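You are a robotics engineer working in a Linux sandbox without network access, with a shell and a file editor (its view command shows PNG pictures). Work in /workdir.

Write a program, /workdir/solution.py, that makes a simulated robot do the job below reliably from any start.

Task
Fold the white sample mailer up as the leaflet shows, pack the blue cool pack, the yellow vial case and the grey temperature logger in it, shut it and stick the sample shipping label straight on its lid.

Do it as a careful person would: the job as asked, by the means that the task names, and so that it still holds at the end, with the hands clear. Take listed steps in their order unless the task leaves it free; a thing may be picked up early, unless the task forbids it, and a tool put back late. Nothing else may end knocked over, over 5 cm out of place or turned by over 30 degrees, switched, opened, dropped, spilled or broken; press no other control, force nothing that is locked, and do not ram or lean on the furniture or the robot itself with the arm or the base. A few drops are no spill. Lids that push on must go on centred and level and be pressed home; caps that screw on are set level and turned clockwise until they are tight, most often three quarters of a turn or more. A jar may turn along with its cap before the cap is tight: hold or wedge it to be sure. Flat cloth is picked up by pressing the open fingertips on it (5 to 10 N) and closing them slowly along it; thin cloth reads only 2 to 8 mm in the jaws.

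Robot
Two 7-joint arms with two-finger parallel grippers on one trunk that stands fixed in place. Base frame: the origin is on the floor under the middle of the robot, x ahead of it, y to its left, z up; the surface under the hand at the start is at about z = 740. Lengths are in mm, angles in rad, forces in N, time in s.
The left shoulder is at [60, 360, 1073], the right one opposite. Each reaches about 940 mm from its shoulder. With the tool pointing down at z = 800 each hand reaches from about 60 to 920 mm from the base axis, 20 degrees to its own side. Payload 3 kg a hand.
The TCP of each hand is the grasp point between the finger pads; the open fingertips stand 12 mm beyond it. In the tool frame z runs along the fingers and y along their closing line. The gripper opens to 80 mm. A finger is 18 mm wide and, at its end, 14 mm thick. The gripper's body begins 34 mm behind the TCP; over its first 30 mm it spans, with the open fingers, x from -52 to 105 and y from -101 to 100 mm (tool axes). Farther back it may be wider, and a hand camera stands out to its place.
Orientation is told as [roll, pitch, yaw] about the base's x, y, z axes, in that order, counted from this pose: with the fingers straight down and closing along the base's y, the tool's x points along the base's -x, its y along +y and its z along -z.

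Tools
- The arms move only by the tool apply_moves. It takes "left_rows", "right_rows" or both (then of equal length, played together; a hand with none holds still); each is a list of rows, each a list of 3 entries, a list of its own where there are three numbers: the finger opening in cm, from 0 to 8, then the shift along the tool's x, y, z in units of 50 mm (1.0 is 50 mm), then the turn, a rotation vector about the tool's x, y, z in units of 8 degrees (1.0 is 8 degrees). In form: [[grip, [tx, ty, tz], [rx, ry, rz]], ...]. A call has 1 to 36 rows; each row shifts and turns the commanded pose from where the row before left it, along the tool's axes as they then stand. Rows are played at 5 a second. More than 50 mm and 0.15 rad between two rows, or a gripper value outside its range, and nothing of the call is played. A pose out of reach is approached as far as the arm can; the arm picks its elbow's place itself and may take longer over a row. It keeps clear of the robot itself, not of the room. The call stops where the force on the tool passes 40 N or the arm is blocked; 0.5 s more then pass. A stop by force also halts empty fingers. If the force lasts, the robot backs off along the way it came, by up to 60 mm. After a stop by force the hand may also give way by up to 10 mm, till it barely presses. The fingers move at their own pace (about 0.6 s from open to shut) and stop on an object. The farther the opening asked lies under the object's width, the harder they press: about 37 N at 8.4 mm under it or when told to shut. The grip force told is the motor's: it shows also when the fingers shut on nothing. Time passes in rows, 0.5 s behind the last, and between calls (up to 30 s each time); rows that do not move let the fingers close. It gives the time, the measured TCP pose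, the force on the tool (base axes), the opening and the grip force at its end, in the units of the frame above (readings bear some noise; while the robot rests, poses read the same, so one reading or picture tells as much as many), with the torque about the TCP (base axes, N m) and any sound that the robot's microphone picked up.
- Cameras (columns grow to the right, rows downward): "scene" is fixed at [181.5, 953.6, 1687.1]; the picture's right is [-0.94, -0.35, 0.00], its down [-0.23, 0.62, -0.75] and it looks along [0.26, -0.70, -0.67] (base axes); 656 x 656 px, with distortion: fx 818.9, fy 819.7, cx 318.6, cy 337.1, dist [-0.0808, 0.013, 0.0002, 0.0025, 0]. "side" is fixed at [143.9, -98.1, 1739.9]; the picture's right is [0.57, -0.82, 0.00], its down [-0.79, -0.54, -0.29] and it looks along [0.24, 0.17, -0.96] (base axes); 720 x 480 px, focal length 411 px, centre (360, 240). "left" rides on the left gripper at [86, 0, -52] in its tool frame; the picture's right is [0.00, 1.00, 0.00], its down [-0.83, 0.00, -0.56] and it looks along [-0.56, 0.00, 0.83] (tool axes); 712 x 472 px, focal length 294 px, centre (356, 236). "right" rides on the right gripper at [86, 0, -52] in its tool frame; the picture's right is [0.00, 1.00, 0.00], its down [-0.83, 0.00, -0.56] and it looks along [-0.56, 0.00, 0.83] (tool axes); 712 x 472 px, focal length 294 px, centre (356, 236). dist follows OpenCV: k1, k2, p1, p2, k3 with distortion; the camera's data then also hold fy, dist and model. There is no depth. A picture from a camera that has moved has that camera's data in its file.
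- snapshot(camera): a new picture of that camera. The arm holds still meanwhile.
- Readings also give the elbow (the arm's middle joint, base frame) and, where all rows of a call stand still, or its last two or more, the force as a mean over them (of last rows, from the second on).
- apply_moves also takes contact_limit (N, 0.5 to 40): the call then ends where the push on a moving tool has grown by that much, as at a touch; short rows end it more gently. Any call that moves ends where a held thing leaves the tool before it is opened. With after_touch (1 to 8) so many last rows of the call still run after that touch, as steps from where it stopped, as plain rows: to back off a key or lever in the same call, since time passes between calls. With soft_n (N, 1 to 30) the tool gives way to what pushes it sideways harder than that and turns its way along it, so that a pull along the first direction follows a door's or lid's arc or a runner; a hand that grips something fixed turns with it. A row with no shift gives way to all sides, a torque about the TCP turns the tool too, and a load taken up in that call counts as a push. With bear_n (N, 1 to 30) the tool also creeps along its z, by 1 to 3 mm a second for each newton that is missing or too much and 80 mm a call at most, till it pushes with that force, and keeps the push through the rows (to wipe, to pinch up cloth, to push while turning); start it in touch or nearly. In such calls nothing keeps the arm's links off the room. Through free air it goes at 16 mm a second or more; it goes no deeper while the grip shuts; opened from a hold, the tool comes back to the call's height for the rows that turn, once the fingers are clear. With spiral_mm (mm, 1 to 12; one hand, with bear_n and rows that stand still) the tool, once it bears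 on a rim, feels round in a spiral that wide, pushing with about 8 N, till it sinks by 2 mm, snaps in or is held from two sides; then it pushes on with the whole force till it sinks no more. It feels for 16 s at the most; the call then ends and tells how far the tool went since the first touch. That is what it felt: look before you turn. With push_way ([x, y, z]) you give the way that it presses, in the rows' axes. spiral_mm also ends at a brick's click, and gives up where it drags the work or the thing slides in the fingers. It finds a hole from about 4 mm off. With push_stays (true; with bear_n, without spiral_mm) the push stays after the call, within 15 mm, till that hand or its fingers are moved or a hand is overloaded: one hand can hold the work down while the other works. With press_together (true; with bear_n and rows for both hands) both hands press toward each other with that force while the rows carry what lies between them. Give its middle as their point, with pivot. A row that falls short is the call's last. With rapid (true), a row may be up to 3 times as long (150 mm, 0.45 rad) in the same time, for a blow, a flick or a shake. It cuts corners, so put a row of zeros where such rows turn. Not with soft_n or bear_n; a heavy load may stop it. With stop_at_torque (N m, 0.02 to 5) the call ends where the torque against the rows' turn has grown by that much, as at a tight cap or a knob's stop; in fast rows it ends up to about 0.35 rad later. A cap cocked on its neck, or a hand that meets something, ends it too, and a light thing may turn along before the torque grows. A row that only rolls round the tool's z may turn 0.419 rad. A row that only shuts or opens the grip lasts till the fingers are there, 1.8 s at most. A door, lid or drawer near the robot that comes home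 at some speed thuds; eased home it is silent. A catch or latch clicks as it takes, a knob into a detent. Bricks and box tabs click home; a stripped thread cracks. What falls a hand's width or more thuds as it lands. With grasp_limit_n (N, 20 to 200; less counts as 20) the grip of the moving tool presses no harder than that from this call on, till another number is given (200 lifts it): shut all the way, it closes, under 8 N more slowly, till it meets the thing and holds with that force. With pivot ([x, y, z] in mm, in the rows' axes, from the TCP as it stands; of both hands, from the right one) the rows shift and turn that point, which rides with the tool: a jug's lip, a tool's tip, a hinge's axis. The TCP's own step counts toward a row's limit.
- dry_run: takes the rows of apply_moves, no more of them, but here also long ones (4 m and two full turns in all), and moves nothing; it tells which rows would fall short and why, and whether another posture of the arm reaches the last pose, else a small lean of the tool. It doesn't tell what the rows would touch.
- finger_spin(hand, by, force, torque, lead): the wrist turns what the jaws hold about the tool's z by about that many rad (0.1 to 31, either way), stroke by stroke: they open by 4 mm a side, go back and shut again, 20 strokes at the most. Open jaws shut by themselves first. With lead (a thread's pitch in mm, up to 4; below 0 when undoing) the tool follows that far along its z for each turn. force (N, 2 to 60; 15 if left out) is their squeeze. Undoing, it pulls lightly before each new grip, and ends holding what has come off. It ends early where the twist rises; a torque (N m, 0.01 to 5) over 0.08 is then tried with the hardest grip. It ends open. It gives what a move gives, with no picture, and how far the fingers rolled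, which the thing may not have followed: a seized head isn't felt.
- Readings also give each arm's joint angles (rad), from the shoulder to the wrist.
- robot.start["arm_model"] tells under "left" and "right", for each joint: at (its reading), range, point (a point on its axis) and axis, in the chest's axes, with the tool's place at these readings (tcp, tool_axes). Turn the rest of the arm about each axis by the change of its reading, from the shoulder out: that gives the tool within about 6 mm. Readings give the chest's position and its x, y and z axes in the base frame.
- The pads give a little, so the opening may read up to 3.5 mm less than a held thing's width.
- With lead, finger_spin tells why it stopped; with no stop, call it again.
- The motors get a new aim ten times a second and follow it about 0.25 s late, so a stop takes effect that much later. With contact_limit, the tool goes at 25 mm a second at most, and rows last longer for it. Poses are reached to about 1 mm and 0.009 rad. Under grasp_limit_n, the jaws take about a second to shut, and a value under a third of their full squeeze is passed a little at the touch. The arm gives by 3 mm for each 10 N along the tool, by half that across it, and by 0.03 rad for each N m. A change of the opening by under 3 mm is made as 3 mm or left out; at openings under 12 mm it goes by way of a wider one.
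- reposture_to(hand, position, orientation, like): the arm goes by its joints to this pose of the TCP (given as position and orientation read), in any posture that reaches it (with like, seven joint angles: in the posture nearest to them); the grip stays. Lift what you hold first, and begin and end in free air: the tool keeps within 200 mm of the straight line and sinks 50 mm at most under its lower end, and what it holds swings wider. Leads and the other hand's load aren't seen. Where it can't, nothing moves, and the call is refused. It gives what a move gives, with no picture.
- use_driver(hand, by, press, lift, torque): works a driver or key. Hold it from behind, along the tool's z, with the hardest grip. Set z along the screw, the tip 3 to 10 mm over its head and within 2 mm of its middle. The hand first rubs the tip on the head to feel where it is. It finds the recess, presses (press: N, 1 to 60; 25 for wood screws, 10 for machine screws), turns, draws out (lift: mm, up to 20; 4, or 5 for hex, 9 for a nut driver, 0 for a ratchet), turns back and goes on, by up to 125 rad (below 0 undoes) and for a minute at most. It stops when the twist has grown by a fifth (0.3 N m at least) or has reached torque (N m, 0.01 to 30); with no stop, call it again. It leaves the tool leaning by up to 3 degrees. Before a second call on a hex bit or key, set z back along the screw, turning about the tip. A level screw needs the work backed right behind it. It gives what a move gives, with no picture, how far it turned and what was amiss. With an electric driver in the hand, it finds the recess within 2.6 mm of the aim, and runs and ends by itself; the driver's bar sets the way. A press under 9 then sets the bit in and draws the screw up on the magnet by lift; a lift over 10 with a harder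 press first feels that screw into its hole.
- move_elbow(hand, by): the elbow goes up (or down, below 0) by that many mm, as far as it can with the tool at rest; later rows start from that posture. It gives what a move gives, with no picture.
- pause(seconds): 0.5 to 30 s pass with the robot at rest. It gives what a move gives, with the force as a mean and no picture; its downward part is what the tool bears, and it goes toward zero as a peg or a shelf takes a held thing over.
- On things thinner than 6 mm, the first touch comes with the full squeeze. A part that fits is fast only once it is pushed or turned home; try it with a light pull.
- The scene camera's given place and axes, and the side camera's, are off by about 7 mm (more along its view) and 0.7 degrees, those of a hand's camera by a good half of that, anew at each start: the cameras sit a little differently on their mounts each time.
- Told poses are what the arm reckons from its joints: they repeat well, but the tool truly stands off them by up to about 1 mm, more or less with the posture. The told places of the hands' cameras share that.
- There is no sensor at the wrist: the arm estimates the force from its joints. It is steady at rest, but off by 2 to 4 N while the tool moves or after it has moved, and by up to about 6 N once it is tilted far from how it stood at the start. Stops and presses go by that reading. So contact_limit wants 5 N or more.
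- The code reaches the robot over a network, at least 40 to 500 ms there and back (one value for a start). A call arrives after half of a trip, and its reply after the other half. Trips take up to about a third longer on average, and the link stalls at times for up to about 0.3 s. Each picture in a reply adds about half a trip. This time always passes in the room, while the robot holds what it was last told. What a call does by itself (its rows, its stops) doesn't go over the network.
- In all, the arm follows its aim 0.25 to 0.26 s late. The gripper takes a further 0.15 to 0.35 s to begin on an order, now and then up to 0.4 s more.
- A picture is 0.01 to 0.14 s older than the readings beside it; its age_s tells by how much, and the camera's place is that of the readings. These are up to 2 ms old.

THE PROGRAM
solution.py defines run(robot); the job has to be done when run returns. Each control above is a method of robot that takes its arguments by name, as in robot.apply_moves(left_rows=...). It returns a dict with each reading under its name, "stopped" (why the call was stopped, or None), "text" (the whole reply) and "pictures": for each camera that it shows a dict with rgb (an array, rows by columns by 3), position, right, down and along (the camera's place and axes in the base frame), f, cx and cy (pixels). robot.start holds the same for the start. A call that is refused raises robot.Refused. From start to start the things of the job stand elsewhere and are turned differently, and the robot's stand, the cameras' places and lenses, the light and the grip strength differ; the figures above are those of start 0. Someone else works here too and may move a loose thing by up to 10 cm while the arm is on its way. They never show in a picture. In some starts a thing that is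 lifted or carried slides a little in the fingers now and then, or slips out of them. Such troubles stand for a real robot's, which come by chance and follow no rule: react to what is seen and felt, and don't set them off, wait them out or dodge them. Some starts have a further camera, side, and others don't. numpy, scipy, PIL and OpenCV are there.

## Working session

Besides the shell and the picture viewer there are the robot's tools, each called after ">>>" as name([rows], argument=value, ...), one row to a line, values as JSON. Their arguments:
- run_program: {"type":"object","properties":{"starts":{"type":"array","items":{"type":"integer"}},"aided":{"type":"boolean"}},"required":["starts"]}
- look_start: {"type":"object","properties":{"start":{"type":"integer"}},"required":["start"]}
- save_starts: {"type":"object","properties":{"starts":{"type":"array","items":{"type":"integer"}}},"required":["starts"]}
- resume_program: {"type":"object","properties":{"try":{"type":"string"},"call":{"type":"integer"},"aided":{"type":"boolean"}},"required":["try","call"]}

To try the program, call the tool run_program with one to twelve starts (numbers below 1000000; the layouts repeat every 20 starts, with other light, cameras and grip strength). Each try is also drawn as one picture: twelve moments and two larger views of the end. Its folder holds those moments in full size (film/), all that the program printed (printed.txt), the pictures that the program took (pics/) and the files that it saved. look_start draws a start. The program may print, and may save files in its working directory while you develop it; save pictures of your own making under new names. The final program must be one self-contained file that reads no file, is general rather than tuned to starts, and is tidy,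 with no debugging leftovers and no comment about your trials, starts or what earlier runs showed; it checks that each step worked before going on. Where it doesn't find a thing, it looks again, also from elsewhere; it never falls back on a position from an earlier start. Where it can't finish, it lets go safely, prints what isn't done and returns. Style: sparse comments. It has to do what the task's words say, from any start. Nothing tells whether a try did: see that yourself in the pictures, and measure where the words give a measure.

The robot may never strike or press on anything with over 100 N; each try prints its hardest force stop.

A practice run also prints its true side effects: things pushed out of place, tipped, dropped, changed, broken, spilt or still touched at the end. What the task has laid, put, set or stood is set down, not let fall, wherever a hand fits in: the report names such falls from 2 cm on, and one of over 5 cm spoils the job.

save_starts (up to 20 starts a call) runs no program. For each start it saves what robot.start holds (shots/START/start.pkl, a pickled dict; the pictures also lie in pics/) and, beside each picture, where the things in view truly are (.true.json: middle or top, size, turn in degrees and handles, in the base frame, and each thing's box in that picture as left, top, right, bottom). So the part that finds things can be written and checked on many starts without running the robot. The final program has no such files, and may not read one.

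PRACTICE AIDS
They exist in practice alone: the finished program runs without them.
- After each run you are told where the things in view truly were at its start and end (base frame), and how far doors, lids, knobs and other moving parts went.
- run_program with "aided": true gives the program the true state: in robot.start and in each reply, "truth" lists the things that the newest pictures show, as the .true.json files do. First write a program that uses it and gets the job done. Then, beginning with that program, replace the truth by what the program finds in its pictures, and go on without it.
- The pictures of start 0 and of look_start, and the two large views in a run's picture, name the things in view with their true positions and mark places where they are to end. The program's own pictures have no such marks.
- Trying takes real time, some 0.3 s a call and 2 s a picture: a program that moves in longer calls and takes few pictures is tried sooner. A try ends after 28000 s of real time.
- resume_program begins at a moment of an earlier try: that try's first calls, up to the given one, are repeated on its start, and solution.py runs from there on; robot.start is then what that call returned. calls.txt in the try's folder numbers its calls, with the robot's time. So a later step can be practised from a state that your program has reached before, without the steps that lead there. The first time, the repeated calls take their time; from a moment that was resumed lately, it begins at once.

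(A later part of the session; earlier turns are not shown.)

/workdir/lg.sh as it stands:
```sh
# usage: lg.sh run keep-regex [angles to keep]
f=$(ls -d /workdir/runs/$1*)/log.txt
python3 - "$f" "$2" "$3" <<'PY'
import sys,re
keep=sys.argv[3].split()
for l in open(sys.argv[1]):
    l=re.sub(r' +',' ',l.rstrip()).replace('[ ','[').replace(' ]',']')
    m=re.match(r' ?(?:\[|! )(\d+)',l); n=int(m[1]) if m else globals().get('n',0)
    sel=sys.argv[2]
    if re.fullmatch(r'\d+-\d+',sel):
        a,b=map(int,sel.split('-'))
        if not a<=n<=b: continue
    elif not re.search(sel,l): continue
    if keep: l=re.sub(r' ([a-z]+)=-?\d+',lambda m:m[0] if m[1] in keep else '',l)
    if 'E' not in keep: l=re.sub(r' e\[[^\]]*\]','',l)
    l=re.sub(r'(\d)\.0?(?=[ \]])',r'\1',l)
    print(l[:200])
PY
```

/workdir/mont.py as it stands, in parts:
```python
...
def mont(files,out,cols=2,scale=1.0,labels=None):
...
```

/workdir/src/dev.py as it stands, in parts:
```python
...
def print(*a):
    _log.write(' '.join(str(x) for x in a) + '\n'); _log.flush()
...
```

```bash
cd /workdir; ./lg.sh 046_start11 "232-330" "bw l tf llw rlw"; sed -n 228,300p runs/046_start11*/calls.txt | cut -c1-80 | head -20
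```

```text
[233 pinch] r[57.3 -56.4 48] F[1 2 1] g3 | box [0 0 2] y0 t0 bw=89
[234 upright] r[57.3 -56.4 48] F[2 0 11] g3 | box [0 0 1] y0 t0 bw=89
[235] l[-122.2 126.6 106.3] F[0 0 0] g80 r[57.3 -56.3 48] F[2 0 12] g3 | box [0 0 1] y0 t0 bw=89 llw=8
[236 15] l[-130.1 103.1 106.4] F[1 1 -1] g80 r[57.3 -56.3 48] F[2 0 11] g3 | box [0 0 2] y0 t0 bw=90 llw=12
[237 45] l[-125.5 84.3 106.4] F[-2 3 -2] g80 r[57.3 -56.4 48] F[2 0 10] g3 | box [0 0 2] y0 t1 llw=33
[238 90] l[-96.9 70.8 106.4] F[-2 2 0] g80 r[57.4 -56.2 48] F[3 0 11] g3 | box [0 1 3] y0 t1 llw=90 l=2
[239 145] l[-71.7 77.6 106.7] F[-2 0 0] g80 r[57.8 -55.9 48] F[3 2 11] g3 | box [1 2 1] y-1 t0 llw=138 l=-2
[240 straddle] l[-67.7 48.8 106.8] F[-1 2 -3] g20 r[57.9 -56 47.9] F[4 2 11] g3 | box [1 1 2] y-1 t0 llw=148 l=1
[241 flat] l[-68 55.4 107.4] F[-3 -1 1] g6 r[57.9 -56.2 47.9] F[3 1 11] g3 | box [0 1 1] y0 t0 llw=172
[242] l[-68 55.8 107.4] F[-3 -1 7] g6 r[57.9 -56.2 47.9] F[3 1 10] g3 | box [0 1 1] y0 t0 llw=172
[245 free] l[-67 56.1 107.2] F[-2 -2 6] g6 r[58.5 -91.8 148.1] F[3 1 1] g30 | box [2 2 2] y1 t0 bw=90 llw=172 tf=14
[246] l[-66.9 56.2 107.2] F[-2 -2 7] g6 r[29.8 122.8 212.5] F[1 1 1] g80 | box [2 2 1] y1 t0 bw=90 llw=172 tf=14
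[247 15] l[-66.9 55.8 107.2] F[-2 -3 6] g6 r[30.1 102.5 217.4] F[4 4 0] g80 | box [2 2 1] y1 t0 bw=90 llw=172 tf=19
[248 45] l[-66.3 54.4 107.2] F[-1 -6 6] g6 r[30.8 84.9 212.1] F[2 7 0] g79 | box [2 2 1] y0 t0 bw=90 llw=172 l=2 tf=36
[249 90] l[-66.3 54.6 107.2] F[-2 -6 6] g6 r[30.7 70.1 186.4] F[3 3 4] g79 | box [2 2 2] y0 t0 bw=90 llw=172 l=3 tf=82
[250 135] r[29.8 74.7 165.7] F[4 1 7] g80 | box [2 2 2] y0 t0 bw=90 llw=172 l=1 tf=126
[251 straddle] r[30.3 48.4 162.7] F[4 4 2] g27 | box [5 5 1] y2 t0 bw=90 llw=172 l=1 tf=128
[252 flat] r[30.6 52.8 162.8] F[4 -1 4] g14 | box [3 2 1] y0 t0 bw=90 llw=172 tf=149
[255 rest] r[200.5 6.9 231.4] F[2 0 2] g70 | box [4 3 1] y1 t0 bw=90 llw=172 tf=90
[257] r[122.9 126.7 106] F[3 1 1] g80 | box [4 3 1] y1 t0 bw=90 llw=172 tf=90
[258 15] r[130.3 103.4 106.3] F[2 5 -1] g80 | box [3 -0 1] y-1 t0 bw=90 llw=172 rlw=13 tf=90
[259 45] r[124.9 84.1 106.5] F[5 3 0] g79 | box [2 -2 1] y-2 t0 bw=90 llw=172 rlw=40 tf=90
[260 90] r[98.5 70.7 106.7] F[7 1 -1] g80 | box [1 -1 2] y-1 t0 llw=172 rlw=93 tf=90
[261 145] r[72.3 78.1 107.1] F[4 -2 1] g80 | box [3 3 1] y1 t0 llw=172 rlw=140 tf=90
[262 straddle] r[68.4 49.2 107] F[6 2 -1] g20 | box [3 1 1] y0 t0 llw=172 rlw=150 tf=90
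[263 flat] r[68.2 55.4 107] F[6 0 0] g6 | box [2 1 1] y0 t0 llw=172 rlw=172 tf=90
[264] r[68.2 55.6 107] F[7 -1 5] g6 | box [2 1 2] y0 t0 llw=172 rlw=172 tf=90
[265 20] l[-66.8 40.3 103.5] F[-1 0 4] g6 r[68.1 40.2 103.8] F[6 -2 7] g6 | box [2 2 2] y0 t0 llw=172 l=19 rlw=172
[266 40] l[-67.1 27.2 94.8] F[0 -1 5] g6 r[68.2 27.3 94.9] F[7 1 5] g6 | box [2 4 1] y0 t0 llw=172 l=38 rlw=172
[268] l[-66.9 40.7 102.8] F[0 1 4] g6 r[68 41 103.4] F[6 -1 5] g6 | box [2 4 1] y0 t0 llw=172 l=19 rlw=172
[269 open] l[-67.1 41 102.6] F[0 0 -2] g60 r[68.1 40.9 103.4] F[3 0 1] g60 | box [2 6 1] y1 t0 llw=129 l=18 rlw=131
[270 rest] l[-187.1 41.2 131] F[1 -1 -2] g60 r[187.2 40.8 130.9] F[2 2 1] g60 | box [2 6 1] y1 t0 llw=104 rlw=104
[272] r[36 -66 273.2] F[3 3 1] g80 | box [0 0 1] y0 t0 bw=90 llw=104 l=18 rlw=104 tf=89
[274 held] l[-98.8 2.6 71.1] F[1 0 13] g60 | box [0 0 1] y0 t0 bw=90 llw=103 l=18 tf=89
[275] l[-98.5 1.8 71] F[0 0 14] g60 r[0 1.6 137.3] F[3 0 2] g80 | box [0 0 1] y0 t0 llw=103 l=18 rlw=103 tf=89
[276 30] l[-98.5 1.9 71] F[0 0 13] g60 r[-0.1 -24.5 125.4] F[4 2 0] g80 | box [0 0 1] y0 t0 llw=103 l=28 rlw=103 tf=89
[277 40] l[-98.5 1.9 71] F[0 0 13] g60 r[-0.4 -36.1 117.5] F[2 2 4] g80 | box [0 0 1] y0 t0 llw=103 l=38 rlw=103 tf=89
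[278 50] l[-98.6 1.9 71] F[0 0 13] g60 r[-0.3 -46.6 108.3] F[1 2 1] g80 | box [0 0 1] y0 t0 llw=103 l=48 rlw=103 tf=89
[279 56] l[-98.5 1.9 71] F[0 0 14] g60 r[-0.5 -52.4 101.2] F[3 3 2] g80 | box [0 0 1] y0 t0 llw=103 l=54 rlw=103 tf=89
[280 (56, 95, 34)] l[-98.5 1.9 71] F[0 0 13] g60 r[-0.5 -39.2 112.5] F[2 -1 1] g42 | box [0 0 1] y0 t0 llw=103 l=54 rlw=103 tf=96
[281 (56, 108, 34)] l[-98.5 1.9 71] F[0 0 13] g60 r[-0.5 -33.1 109] F[0 -1 2] g39 | box [0 0 1] y0 t0 llw=103 l=54 rlw=103 tf=108
[282 (57, 120, 34)] l[-98.5 1.8 71] F[0 0 13] g60 r[-0.1 -28.8 105.6] F[3 -4 3] g37 | box [0 0 1] y0 t0 llw=103 l=57 rlw=103 tf=116
[283 (62, 117, 33)] l[-98.5 1.8 71] F[0 0 13] g60 r[-0.3 -30.5 99.4] F[4 -1 4] g39 | box [0 0 1] y0 t0 llw=103 l=60 rlw=103 tf=116
[284 (67, 112, 31)] l[-98.6 1.8 71] F[0 0 13] g60 r[-0.3 -33.5 92] F[3 -1 5] g42 | box [0 0 1] y0 t0 llw=103 l=65 rlw=103 tf=112
 ! 285 stopped in row 4 (right hand): the held thing left the tool; the commanded pose is now the measured one
[285 (72, 106, 27)] r[-0.9 -38.3 86.6] F[4 1 2] g41 | box [1 -0 1] y-1 t0 llw=103 l=70 rlw=103 tf=106
[286] r[-0.1 -55.7 82.5] F[1 3 2] g70 | box [1.8 -9 1] y-3 t0 llw=103 l=67 rlw=103 tf=104
[287 (78, 70, 84, 16)] r[-0.4 -61.7 80.7] F[1 2 3] g70 | box [1.8 -12 1] y-4 t0 llw=103 l=74 rlw=103 tf=102
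[288 (84, 70, 88, 10)] r[-0.3 -67.6 76.7] F[4 1 3] g70 | box [2.7 -16 1] y-5 t0 llw=103 l=81 rlw=103 tf=98
[289 (90, 70, 90, 10)] r[0.1 -69 68] F[3 1 5] g71 | box [2.7 -16 1] y-5 t0 llw=103 l=87 rlw=103 tf=92
[290 (92, 70, 90, 10)] r[-0.1 -69.5 64.8] F[3 2 6] g70 | box [2.7 -16 1] y-5 t0 llw=103 l=90 rlw=103 tf=90
[291 home] r[-0.7 -78.7 63] F[2 4 12] g71 | box [3.7 -20.1 1] y-6 t0 llw=103 l=91 tf=89
[293 up] r[-0.5 -79.7 89.8] F[1 0 0] g70 | box [3.6 -21.1 1] y-6 t0 llw=103 l=76 rlw=103 tf=100
[296 shut] l[-196.3 0.9 141] F[1 1 -2] g60 r[2.5 -58.9 190.4] F[2 1 1] g70 | box [0 0 1] y0 t0 llw=103 l=76 rlw=103 tf=100
[300 pinch] r[-0.4 -37 89.8] F[1 2 0] g0 | box [-313.5 -249.1 1] y11 t0 l=76
 label [0.4 2.2 82] 0 0 [815.0, 830] True
[301 off] r[-0.5 -110.4 156.1] F[2 1 0] g0 | box [-313.5 -249.1 1] y11 t0 l=76
 label [0.2 -76.9 132] 0 37 [849.0, 896] True
[303 over] l[-159.3 32.8 163.2] F[1 2 1] g0 r[20.3 -32.5 148.1] F[2 0 1] g0 | box [0 0 1] y0 t0 l=76
 label [21 0.8 124] 0 37 [841.0, 888] True
[305 45] r[20 -29.4 112.8] F[3 2 1] g0 | box [0 0 1] y0 t0 l=76
 label [20.7 3.8 89] 0 37 [805.0, 852] True
[306 38] r[20 -30.4 105.7] F[2 1 1] g0 | box [0 0 1] y0 t0 l=76
 label [20.7 4.8 85] 0 30 [805.0, 846] True
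[307 28] r[20.3 -33.8 96.3] F[3 1 -1] g0 | box [0 0 1] y0 t0 l=78
 label [20.7 3.8 80] 0 22 [804.0, 836] True
[308 20] r[20.1 -35.3 88.5] F[3 2 0] g0 | box [0 0 1] y0 t0 l=83
 label [20.8 2.8 75] 0 14 [802.0, 828] True
[309 15] r[20.1 -36.7 83.2] F[4 2 2] g0 | box [0 0 1] y0 t0 l=86
 label [20.9 1.8 72] 0 8 [802.0, 823] True
[312 pressed] l[10.7 30.8 75.8] F[0 -1 10] g0 | box [0 0 1] y0 t0 l=88
 label [20.8 2.8 72] 0 15 [801.0, 823] True
[313 open] l[10.7 31.1 75.7] F[1 0 10] g0 r[19.8 -36.4 86.5] F[2 1 1] g12 | box [0 0 1] y0 t0 l=88
 label [19.9 1.7 71] 0 15 [801.0, 820] True
[315 -32] l[10.7 31.1 75.7] F[1 0 9] g0 r[19.5 -42.4 87.4] F[4 2 1] g12 | box [0 0 1] y0 t0 l=88
 label [20 0.7 69] 0 13 [801.0, 818] True
[317 -42] l[10.7 31.1 75.7] F[1 0 10] g0 r[19.5 -52.6 87.3] F[2 0 1] g12 | box [0 0 1] y0 t0 l=88
 label [20.1 -0.2 64] 0 6 [801.0, 807] True
[319 -60] l[10.7 31.2 75.7] F[1 0 10] g0 r[20.3 -70.6 90.3] F[2 1 -2] g12 | box [0 0 1] y0 t0 l=88
 label [20.1 -0.2 64] 0 5 [801.0, 806] True
[321 -90] l[10.7 31.2 75.7] F[1 0 9] g0 r[19.6 -100.7 128.7] F[3 1 -1] g12 | box [0 0 1] y0 t0 l=88
 label [20.1 -0.2 63] 0 5 [801.0, 806] True
[323 free] l[11.2 30.2 114.4] F[-1 1 1] g0 r[249.7 -61 253.2] F[2 2 1] g12 | box [0 0 1] y0 t0 l=78
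 label [20.9 1.8 72] 0 11 [804.0, 820] True
[326 end] l[11.2 30.2 114.4] F[-1 1 1] g0 r[249.7 -61 253.2] F[2 2 1] g12 | box [0 0 1] y0 t0 bw=91 llw=103 l=78 rlw=103 tf=99
228 508.9 s apply_moves
229 511.9 s apply_moves
230 513.6 s apply_moves
231 513.7 s snapshot
232 515.5 s apply_moves
233 518.1 s apply_moves
234 519.3 s apply_moves
235 525.5 s apply_moves
236 527.1 s apply_moves
237 528.5 s apply_moves
238 530.3 s apply_moves
239 531.6 s apply_moves
240 534.0 s apply_moves
241 536.2 s apply_moves
242 537.0 s apply_moves
243 537.8 s apply_moves
244 539.6 s apply_moves
245 540.8 s apply_moves
246 543.4 s apply_moves
247 544.7 s apply_moves
```

View /workdir/start0/pics/000_scene.png

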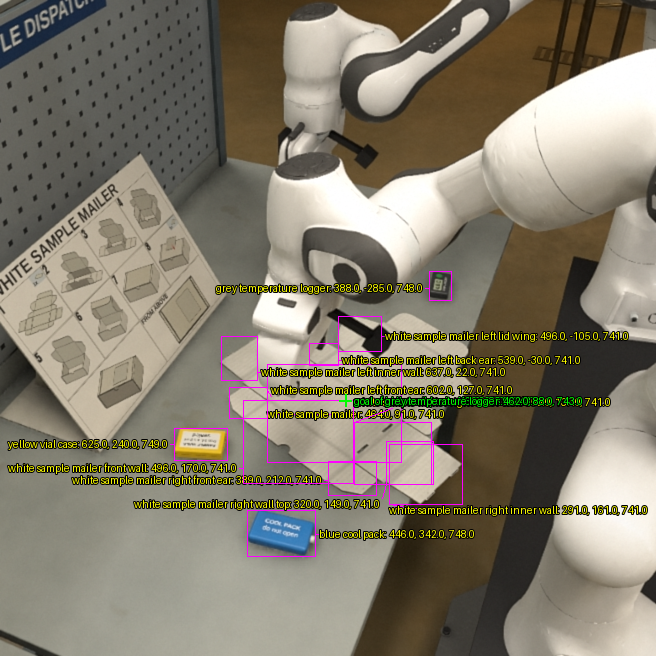

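```bash
cd /workdir; ls -t v | head -60; ls runs | tail -20; du -sh runs
```

```text
a.png
lay.png
b.png
032_start11
033_start11
034_start11
035_start11
036_start11
037_start11
038_start11
039_start11
040_start11
041_start11
042_start11
043_start11
044_start11
045_start11
045_start14
045_start17
045_start31
046_start11
046_start31
046_start51
382M	runs
```

```bash
cd /workdir; cat rect.py mont.py top.py lay.py | head -120; python3 - <<'E'
import json,glob
for s in (3,11):
    for f in sorted(glob.glob(f'shots/{s}/pics/*scene*.true.json')+glob.glob(f'shots/{s}/*scene*.true.json')):
        d=json.load(open(f)); 
        for t in (d if isinstance(d,list) else d.get('things',d)):
            print(s,t)
    break
E
ls shots/3 shots/3/*
```

```text
import json,numpy as np,cv2,sys
def rect(f,c,yaw,z,s=3,U=(-240,240),V=(-140,290)):
    cam=json.load(open(f.replace('.png','.json')));im=cv2.imread(f)
    u,v=np.meshgrid(np.arange(U[0],U[1],1/s),np.arange(V[1],V[0],-1/s))
    a=np.radians(yaw)
    P=np.stack([c[0]+u*np.cos(a)-v*np.sin(a),c[1]+u*np.sin(a)+v*np.cos(a),0*u+z],-1)-cam['position']
    d=P@cam['along'];x=cam['cx']+cam['f']*(P@cam['right'])/d;y=cam['cy']+cam['f']*(P@cam['down'])/d
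    o=cv2.remap(im,(x-.5).astype('f4'),(y-.5).astype('f4'),cv2.INTER_CUBIC)
    for k in range(U[0],U[1],20):
        cv2.line(o,((k-U[0])*s,0),((k-U[0])*s,8),(0,0,255));cv2.putText(o,str(k),((k-U[0])*s-10,20),0,0.35,(0,0,255))
    for k in range(V[0],V[1],20):
        cv2.line(o,(0,(V[1]-k)*s),(8,(V[1]-k)*s),(0,0,255));cv2.putText(o,str(k),(10,(V[1]-k)*s+4),0,0.35,(0,0,255))
    return o
if __name__=='__main__':
    cv2.imwrite('v/a.png',rect('runs/003_start7/pics/015_left.png',[423,-65],-64.6,743,s=3,U=(-220,220),V=(-120,290)))
import sys,cv2,numpy as np
def mont(files,out,cols=2,scale=1.0,labels=None):
    ims=[cv2.imread(f) if isinstance(f,str) else f for f in files]
    ims=[cv2.resize(i,None,fx=scale,fy=scale,interpolation=cv2.INTER_AREA if scale<1 else cv2.INTER_CUBIC) for i in ims]
    h=max(i.shape[0] for i in ims);w=max(i.shape[1] for i in ims)
    rows=(len(ims)+cols-1)//cols
    M=np.zeros((rows*h,cols*w,3),np.uint8)
    for k,i in enumerate(ims):
        y,x=k//cols*h,k%cols*w
        M[y:y+i.shape[0],x:x+i.shape[1]]=i
        l=labels[k] if labels else (files[k][-28:] if isinstance(files[k],str) else str(k))
        cv2.putText(M,l,(x+3,y+14),0,0.45,(0,255,255),1)
    cv2.imwrite(out,M)
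if __name__=='__main__':
    mont(sys.argv[4:],sys.argv[1],int(sys.argv[2]),float(sys.argv[3]))
import json,numpy as np,cv2,pickle,os
from lay import truth
def proj(cam,P):
    P=P-np.array(cam['position']);d=P@cam['along'];x=(P@cam['right'])/d;y=(P@cam['down'])/d
    if 'dist' in cam:
        k1,k2,p1,p2,k3=cam['dist'];r=x*x+y*y;s=1+k1*r+k2*r*r+k3*r**3
        x,y=x*s+2*p1*x*y+p2*(r+2*x*x),y*s+p1*(r+2*y*y)+2*p2*x*y
    return np.where(d>1,cam['cx']+cam['f']*x,-9),cam['cy']+cam.get('fy',cam['f'])*y
tiles=[]
for s in range(20):
    S=pickle.load(open(f'shots/{s}/start.pkl','rb'))
    k=3.4;yy,xx=np.meshgrid(np.arange(650,-650,-k),np.arange(1150,130,-k));P=np.stack([xx,yy,0*xx+740],-1)
    out=np.zeros(xx.shape+(3,),np.uint8)
    for n in ('scene','side','left','right'):
        if n not in S['pictures']: continue
        c=S['pictures'][n];x,y=proj(c,P);h,w=c['rgb'].shape[:2]
        m=(x>0)&(x<w-1)&(y>0)&(y<(h-1 if n in('scene','side') else h*0.62))
        o=cv2.remap(c['rgb'][...,::-1].copy(),x.astype('f4'),y.astype('f4'),cv2.INTER_LINEAR);out[m]=o[m]
    for x in range(200,1100,100): cv2.line(out,(0,int((1150-x)/k)),(12,int((1150-x)/k)),(0,0,255));cv2.putText(out,str(x//100),(14,int((1150-x)/k)+4),0,0.35,(0,0,255))
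    cv2.putText(out,str(s),(340,20),0,0.6,(0,255,255),2);tiles.append(out)
cv2.imwrite('v/a.png',np.vstack([np.hstack(tiles[i*4:i*4+4]) for i in range(5)]))
import json,glob,pickle,numpy as np,cv2
def truth(s):
    T={}
    for f in glob.glob(f'shots/{s}/pics/*.true.json'):
        for t in json.load(open(f))['things']: T[t['name']]=t
    return T
OUT=[(-142,-113),(142,-113),(142,-58),(216,-53),(216,53),(142,58),(142,113),(82,114),(131,165),(131,200),(82,220),(77,275),(-77,275),(-82,220),(-131,200),(-131,165),(-82,114),(-142,113),(-142,58),(-216,53),(-216,-53),(-142,-58)]
if __name__=='__main__':
    tiles=[]
    for s in range(20):
        T=truth(s);im=np.full((300,380,3),255,np.uint8);k=1/3.2
        px=lambda P:np.stack([190-P[:,1]*k,300-(P[:,0]-150)*k],1).astype(np.int32)
        def poly(t,P,col):
            a=np.radians(t['yaw']);R=np.array([[np.cos(a),-np.sin(a)],[np.sin(a),np.cos(a)]])
            cv2.polylines(im,[px(np.array(P)@R.T+t.get('centre',t.get('top'))[:2])],True,col,1)
        for x in range(200,1100,100): cv2.line(im,(0,int(300-(x-150)*k)),(380,int(300-(x-150)*k)),(235,235,235) if x!=500 else (200,255,200))
        cv2.line(im,(190,0),(190,300),(200,255,200))
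        for n,t in T.items():
            if n=='white sample mailer': poly(t,OUT,(0,0,0))
            elif 'pivot' not in t and 'size' in t and 'yaw' in t:
                w,h=t['size'][:2];poly(t,[(-w/2,-h/2),(w/2,-h/2),(w/2,h/2),(-w/2,h/2)],(255,0,0) if 'blue' in n else (0,180,220) if 'yellow' in n else (0,0,255) if 'label' in n else (90,90,90))
        cv2.putText(im,str(s),(5,20),0,0.6,(0,0,0),2);cv2.rectangle(im,(0,0),(379,299),(0,0,0));tiles.append(im)
    cv2.imwrite('v/lay.png',np.vstack([np.hstack(tiles[i*4:i*4+4]) for i in range(5)]))
    s=pickle.load(open('shots/3/start.pkl','rb'));print(s['arm_model']['left']);print(s['arm_model'].keys());print(s['text'][:1500])
3 {'name': 'white sample mailer', 'centre': [574.0, -62.0, 741.0], 'size': [186.0, 113.0, 3.0], 'yaw': -72.0, 'tilt': 0, 'foot_top_z': [740.0, 743.0], 'box': [256, 353, 369, 436]}
3 {'name': 'blue cool pack', 'centre': [537.0, 258.0, 748.0], 'size': [89.0, 50.0, 17.0], 'yaw': -130.0, 'tilt': 0, 'foot_top_z': [740.0, 757.0], 'box': [245, 267, 269, 290]}
3 {'name': 'white sample mailer inside', 'top': [578.0, -61.0, 743.0], 'size': [142.0, 86.0], 'yaw': -72.0}
3 {'name': 'yellow vial case', 'centre': [781.0, 265.0, 749.0], 'size': [72.0, 46.0, 18.0], 'yaw': 170.0, 'tilt': 0, 'foot_top_z': [740.0, 758.0], 'box': [360, 252, 396, 270]}
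3 {'name': 'grey temperature logger', 'centre': [543.0, -330.0, 748.0], 'size': [66.0, 36.0, 16.0], 'yaw': -169.0, 'tilt': 0, 'foot_top_z': [740.0, 756.0], 'box': [297, 507, 350, 547]}
3 {'name': 'sample shipping label', 'centre': [709.0, -341.0, 815.0], 'size': [70.0, 80.0, 0.0], 'yaw': -67.0, 'tilt': 0, 'foot_top_z': [814.0, 816.0], 'box': [410, 454, 492, 522]}
3 {'name': 'white sample mailer left lid wing', 'centre': [703.0, 90.0, 741.0], 'handles': [[708.0, 112.0, 741.0]], 'moves': 'turns', 'axis': [0.95, 0.32, 0.0], 'pivot': [708.0, 69.0, 741.0], 'now': 0.0, 'shut_open': [90.0, 0.0], 'box': [342, 306, 389, 334]}
3 {'name': 'white sample mailer left back ear', 'centre': [618.0, 74.0, 741.0], 'handles': [[608.0, 91.0, 741.0]], 'moves': 'turns', 'axis': [0.95, 0.32, 0.0], 'pivot': [628.0, 51.0, 741.0], 'now': 0.0, 'shut_open': [90.0, 0.0], 'box': [328, 324, 340, 337]}
3 {'name': 'white sample mailer right front ear', 'centre': [531.0, -197.0, 741.0], 'handles': [[541.0, -215.0, 741.0]], 'moves': 'turns', 'axis': [-0.95, -0.32, 0.0], 'pivot': [521.0, -174.0, 741.0], 'now': -0.0, 'shut_open': [90.0, 0.0], 'box': [275, 436, 320, 471]}
3 {'name': 'white sample mailer left inner wall', 'centre': [515.0, 115.0, 741.0], 'handles': [[509.0, 135.0, 741.0]], 'moves': 'turns', 'axis': [0.95, 0.32, 0.0], 'pivot': [524.0, 88.0, 741.0], 'now': 0.0, 'shut_open': [90.0, 0.0], 'box': [233, 307, 278, 341]}
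3 {'name': 'white sample mailer left wall top', 'centre': [525.0, 85.0, 741.0], 'moves': 'turns', 'axis': [0.95, 0.32, 0.0], 'pivot': [527.0, 82.0, 741.0], 'now': 0.0, 'shut_open': [90.0, 0.0], 'box': [243, 328, 279, 342]}
3 {'name': 'white sample mailer right inner wall', 'centre': [633.0, -239.0, 741.0], 'handles': [[640.0, -259.0, 741.0]], 'moves': 'turns', 'axis': [-0.95, -0.32, 0.0], 'pivot': [624.0, -212.0, 741.0], 'now': 0.0, 'shut_open': [90.0, 0.0], 'box': [330, 438, 409, 494]}
3 {'name': 'white sample mailer right wall top', 'centre': [623.0, -209.0, 741.0], 'moves': 'turns', 'axis': [-0.95, -0.32, 0.0], 'pivot': [622.0, -205.0, 741.0], 'now': 0.0, 'shut_open': [90.0, 0.0], 'box': [328, 435, 390, 466]}
3 {'name': 'white sample mailer right outer wall', 'centre': [613.0, -178.0, 741.0], 'moves': 'turns', 'axis': [-0.95, -0.32, 0.0], 'pivot': [604.0, -150.0, 741.0], 'now': -0.0, 'shut_open': [90.0, 0.0], 'box': [307, 409, 390, 464]}
3 {'name': 'white sample mailer left outer wall', 'centre': [536.0, 54.0, 741.0], 'moves': 'turns', 'axis': [0.95, 0.32, 0.0], 'pivot': [545.0, 27.0, 741.0], 'now': -0.0, 'shut_open': [90.0, 0.0], 'box': [242, 331, 284, 363]}
3 {'name': 'white sample mailer lid', 'centre': [735.0, -8.0, 741.0], 'moves': 'turns', 'axis': [0.32, -0.95, 0.0], 'pivot': [683.0, -26.0, 741.0], 'now': -0.0, 'shut_open': [90.0, 0.0], 'box': [343, 317, 446, 393]}
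shots/3/start.pkl

shots/3:
pics
start.pkl

shots/3/pics:
000_left.json
000_left.png
000_left.true.json
000_right.json
000_right.png
000_right.true.json
000_scene.json
000_scene.png
000_scene.true.json
000_side.json
000_side.png
000_side.true.json
```

```bash
cd /workdir; cat > leaf.py <<'E'
import pickle,cv2,numpy as np,glob
from mont import mont
fs=[f'shots/{s}/pics/000_{c}.png' for s in range(20) for c in ('left','right')]
mont(fs[:20],'v/a.png',5,0.4)
E
python3 leaf.py; ls runs/046_start11/pics | head -60; ls runs/046_start11
```

```text
000_left.json
000_left.png
000_right.json
000_right.png
000_scene.json
000_scene.png
000_side.json
000_side.png
012_left.json
012_left.png
021_left.json
021_left.png
024_left.json
024_left.png
047_left.json
047_left.png
070_right.json
070_right.png
078_right.json
078_right.png
081_right.json
081_right.png
083_right.json
083_right.png
085_right.json
085_right.png
089_right.json
089_right.png
096_right.json
096_right.png
127_left.json
127_left.png
182_right.json
182_right.png
188_right.json
188_right.png
219_left.json
219_left.png
224_scene.json
224_scene.png
225_left.json
225_left.png
226_right.json
226_right.png
231_left.json
231_left.png
238_left.json
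238_left.png
245_left.json
245_left.png
252_left.json
252_left.png
259_right.json
259_right.png
266_right.json
266_right.png
271_right.json
271_right.png
315_right.json
315_right.png
calls.txt
film
film.png
log.txt
pics
printed.txt
shot0010.pkl
shot0017.pkl
shot0019.pkl
shot0036.pkl
shot0054.pkl
shot0060.pkl
shot0062.pkl
shot0064.pkl
shot0066.pkl
shot0069.pkl
shot0075.pkl
shot0100.pkl
shot0148.pkl
shot0154.pkl
shot0182.pkl
shot0187.pkl
shot0188.pkl
shot0189.pkl
shot0194.pkl
shot0201.pkl
shot0207.pkl
shot0214.pkl
shot0220.pkl
shot0227.pkl
shot0231.pkl
shot0272.pkl
shot0296.pkl
shot0298.pkl
shot0302.pkl
shot0304.pkl
shot0310.pkl
shot0314.pkl
shot0316.pkl
shot0318.pkl
shot0320.pkl
shot0322.pkl
shot0324.pkl
shot0325.pkl
shot0326.pkl
solution.py
states.pkl
```

View /workdir/v/a.png

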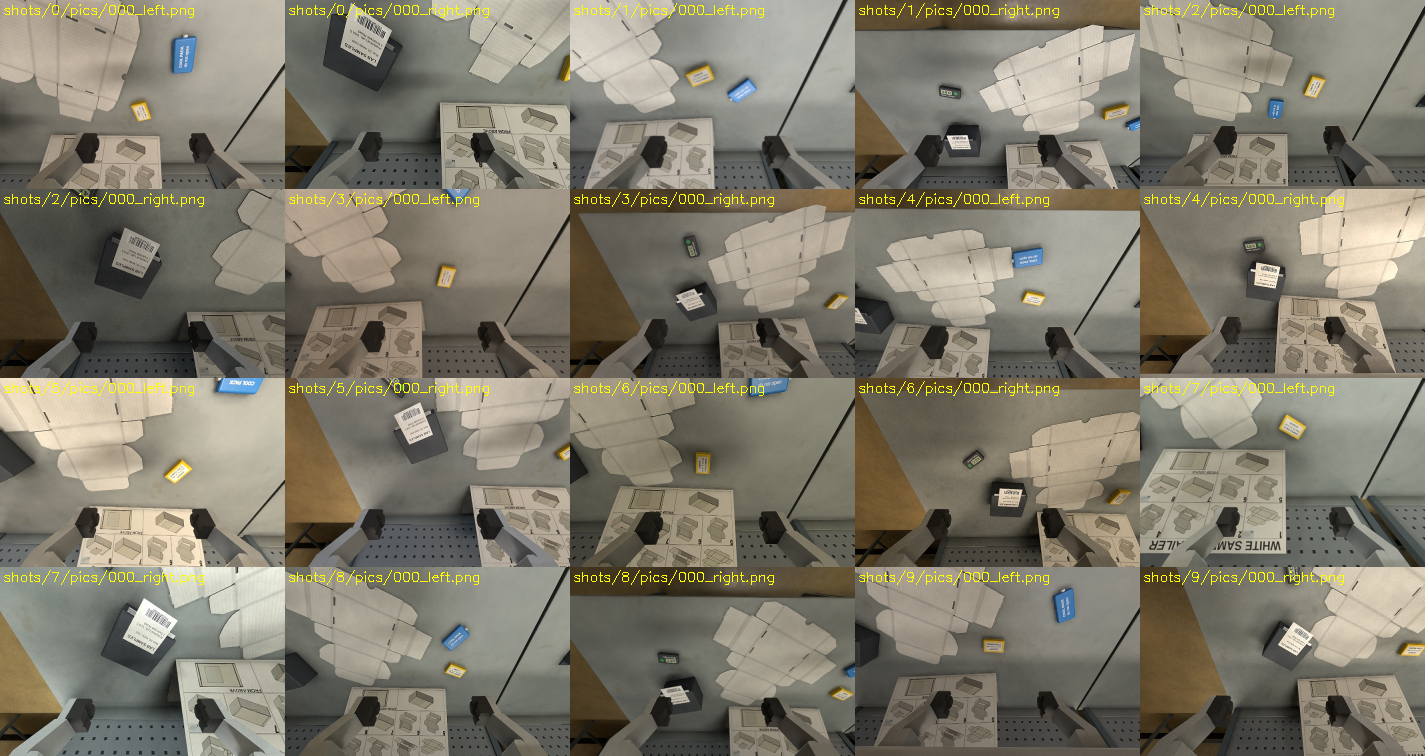

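```bash
cd /workdir; python3 - <<'E'
import cv2,numpy as np
im=cv2.imread('start0/pics/000_scene.png')
import pickle
S=pickle.load(open('shots/0/start.pkl','rb'));im=S['pictures']['scene']['rgb'][...,::-1]
src=np.float32([[-28,285],[140,155],[222,310],[75,437]])
H=cv2.getPerspectiveTransform(src,np.float32([[0,0],[800,0],[800,800],[0,800]]))
a=cv2.warpPerspective(im,H,(800,800),flags=cv2.INTER_CUBIC)
S=pickle.load(open('shots/7/start.pkl','rb'));im=S['pictures']['left']['rgb'][...,::-1]
b=cv2.resize(cv2.rotate(im[160:460,:340],cv2.ROTATE_180),(906,800),interpolation=cv2.INTER_CUBIC)
cv2.imwrite('v/a.png',np.hstack([a,b]))
E
```

```text
(no output)
```

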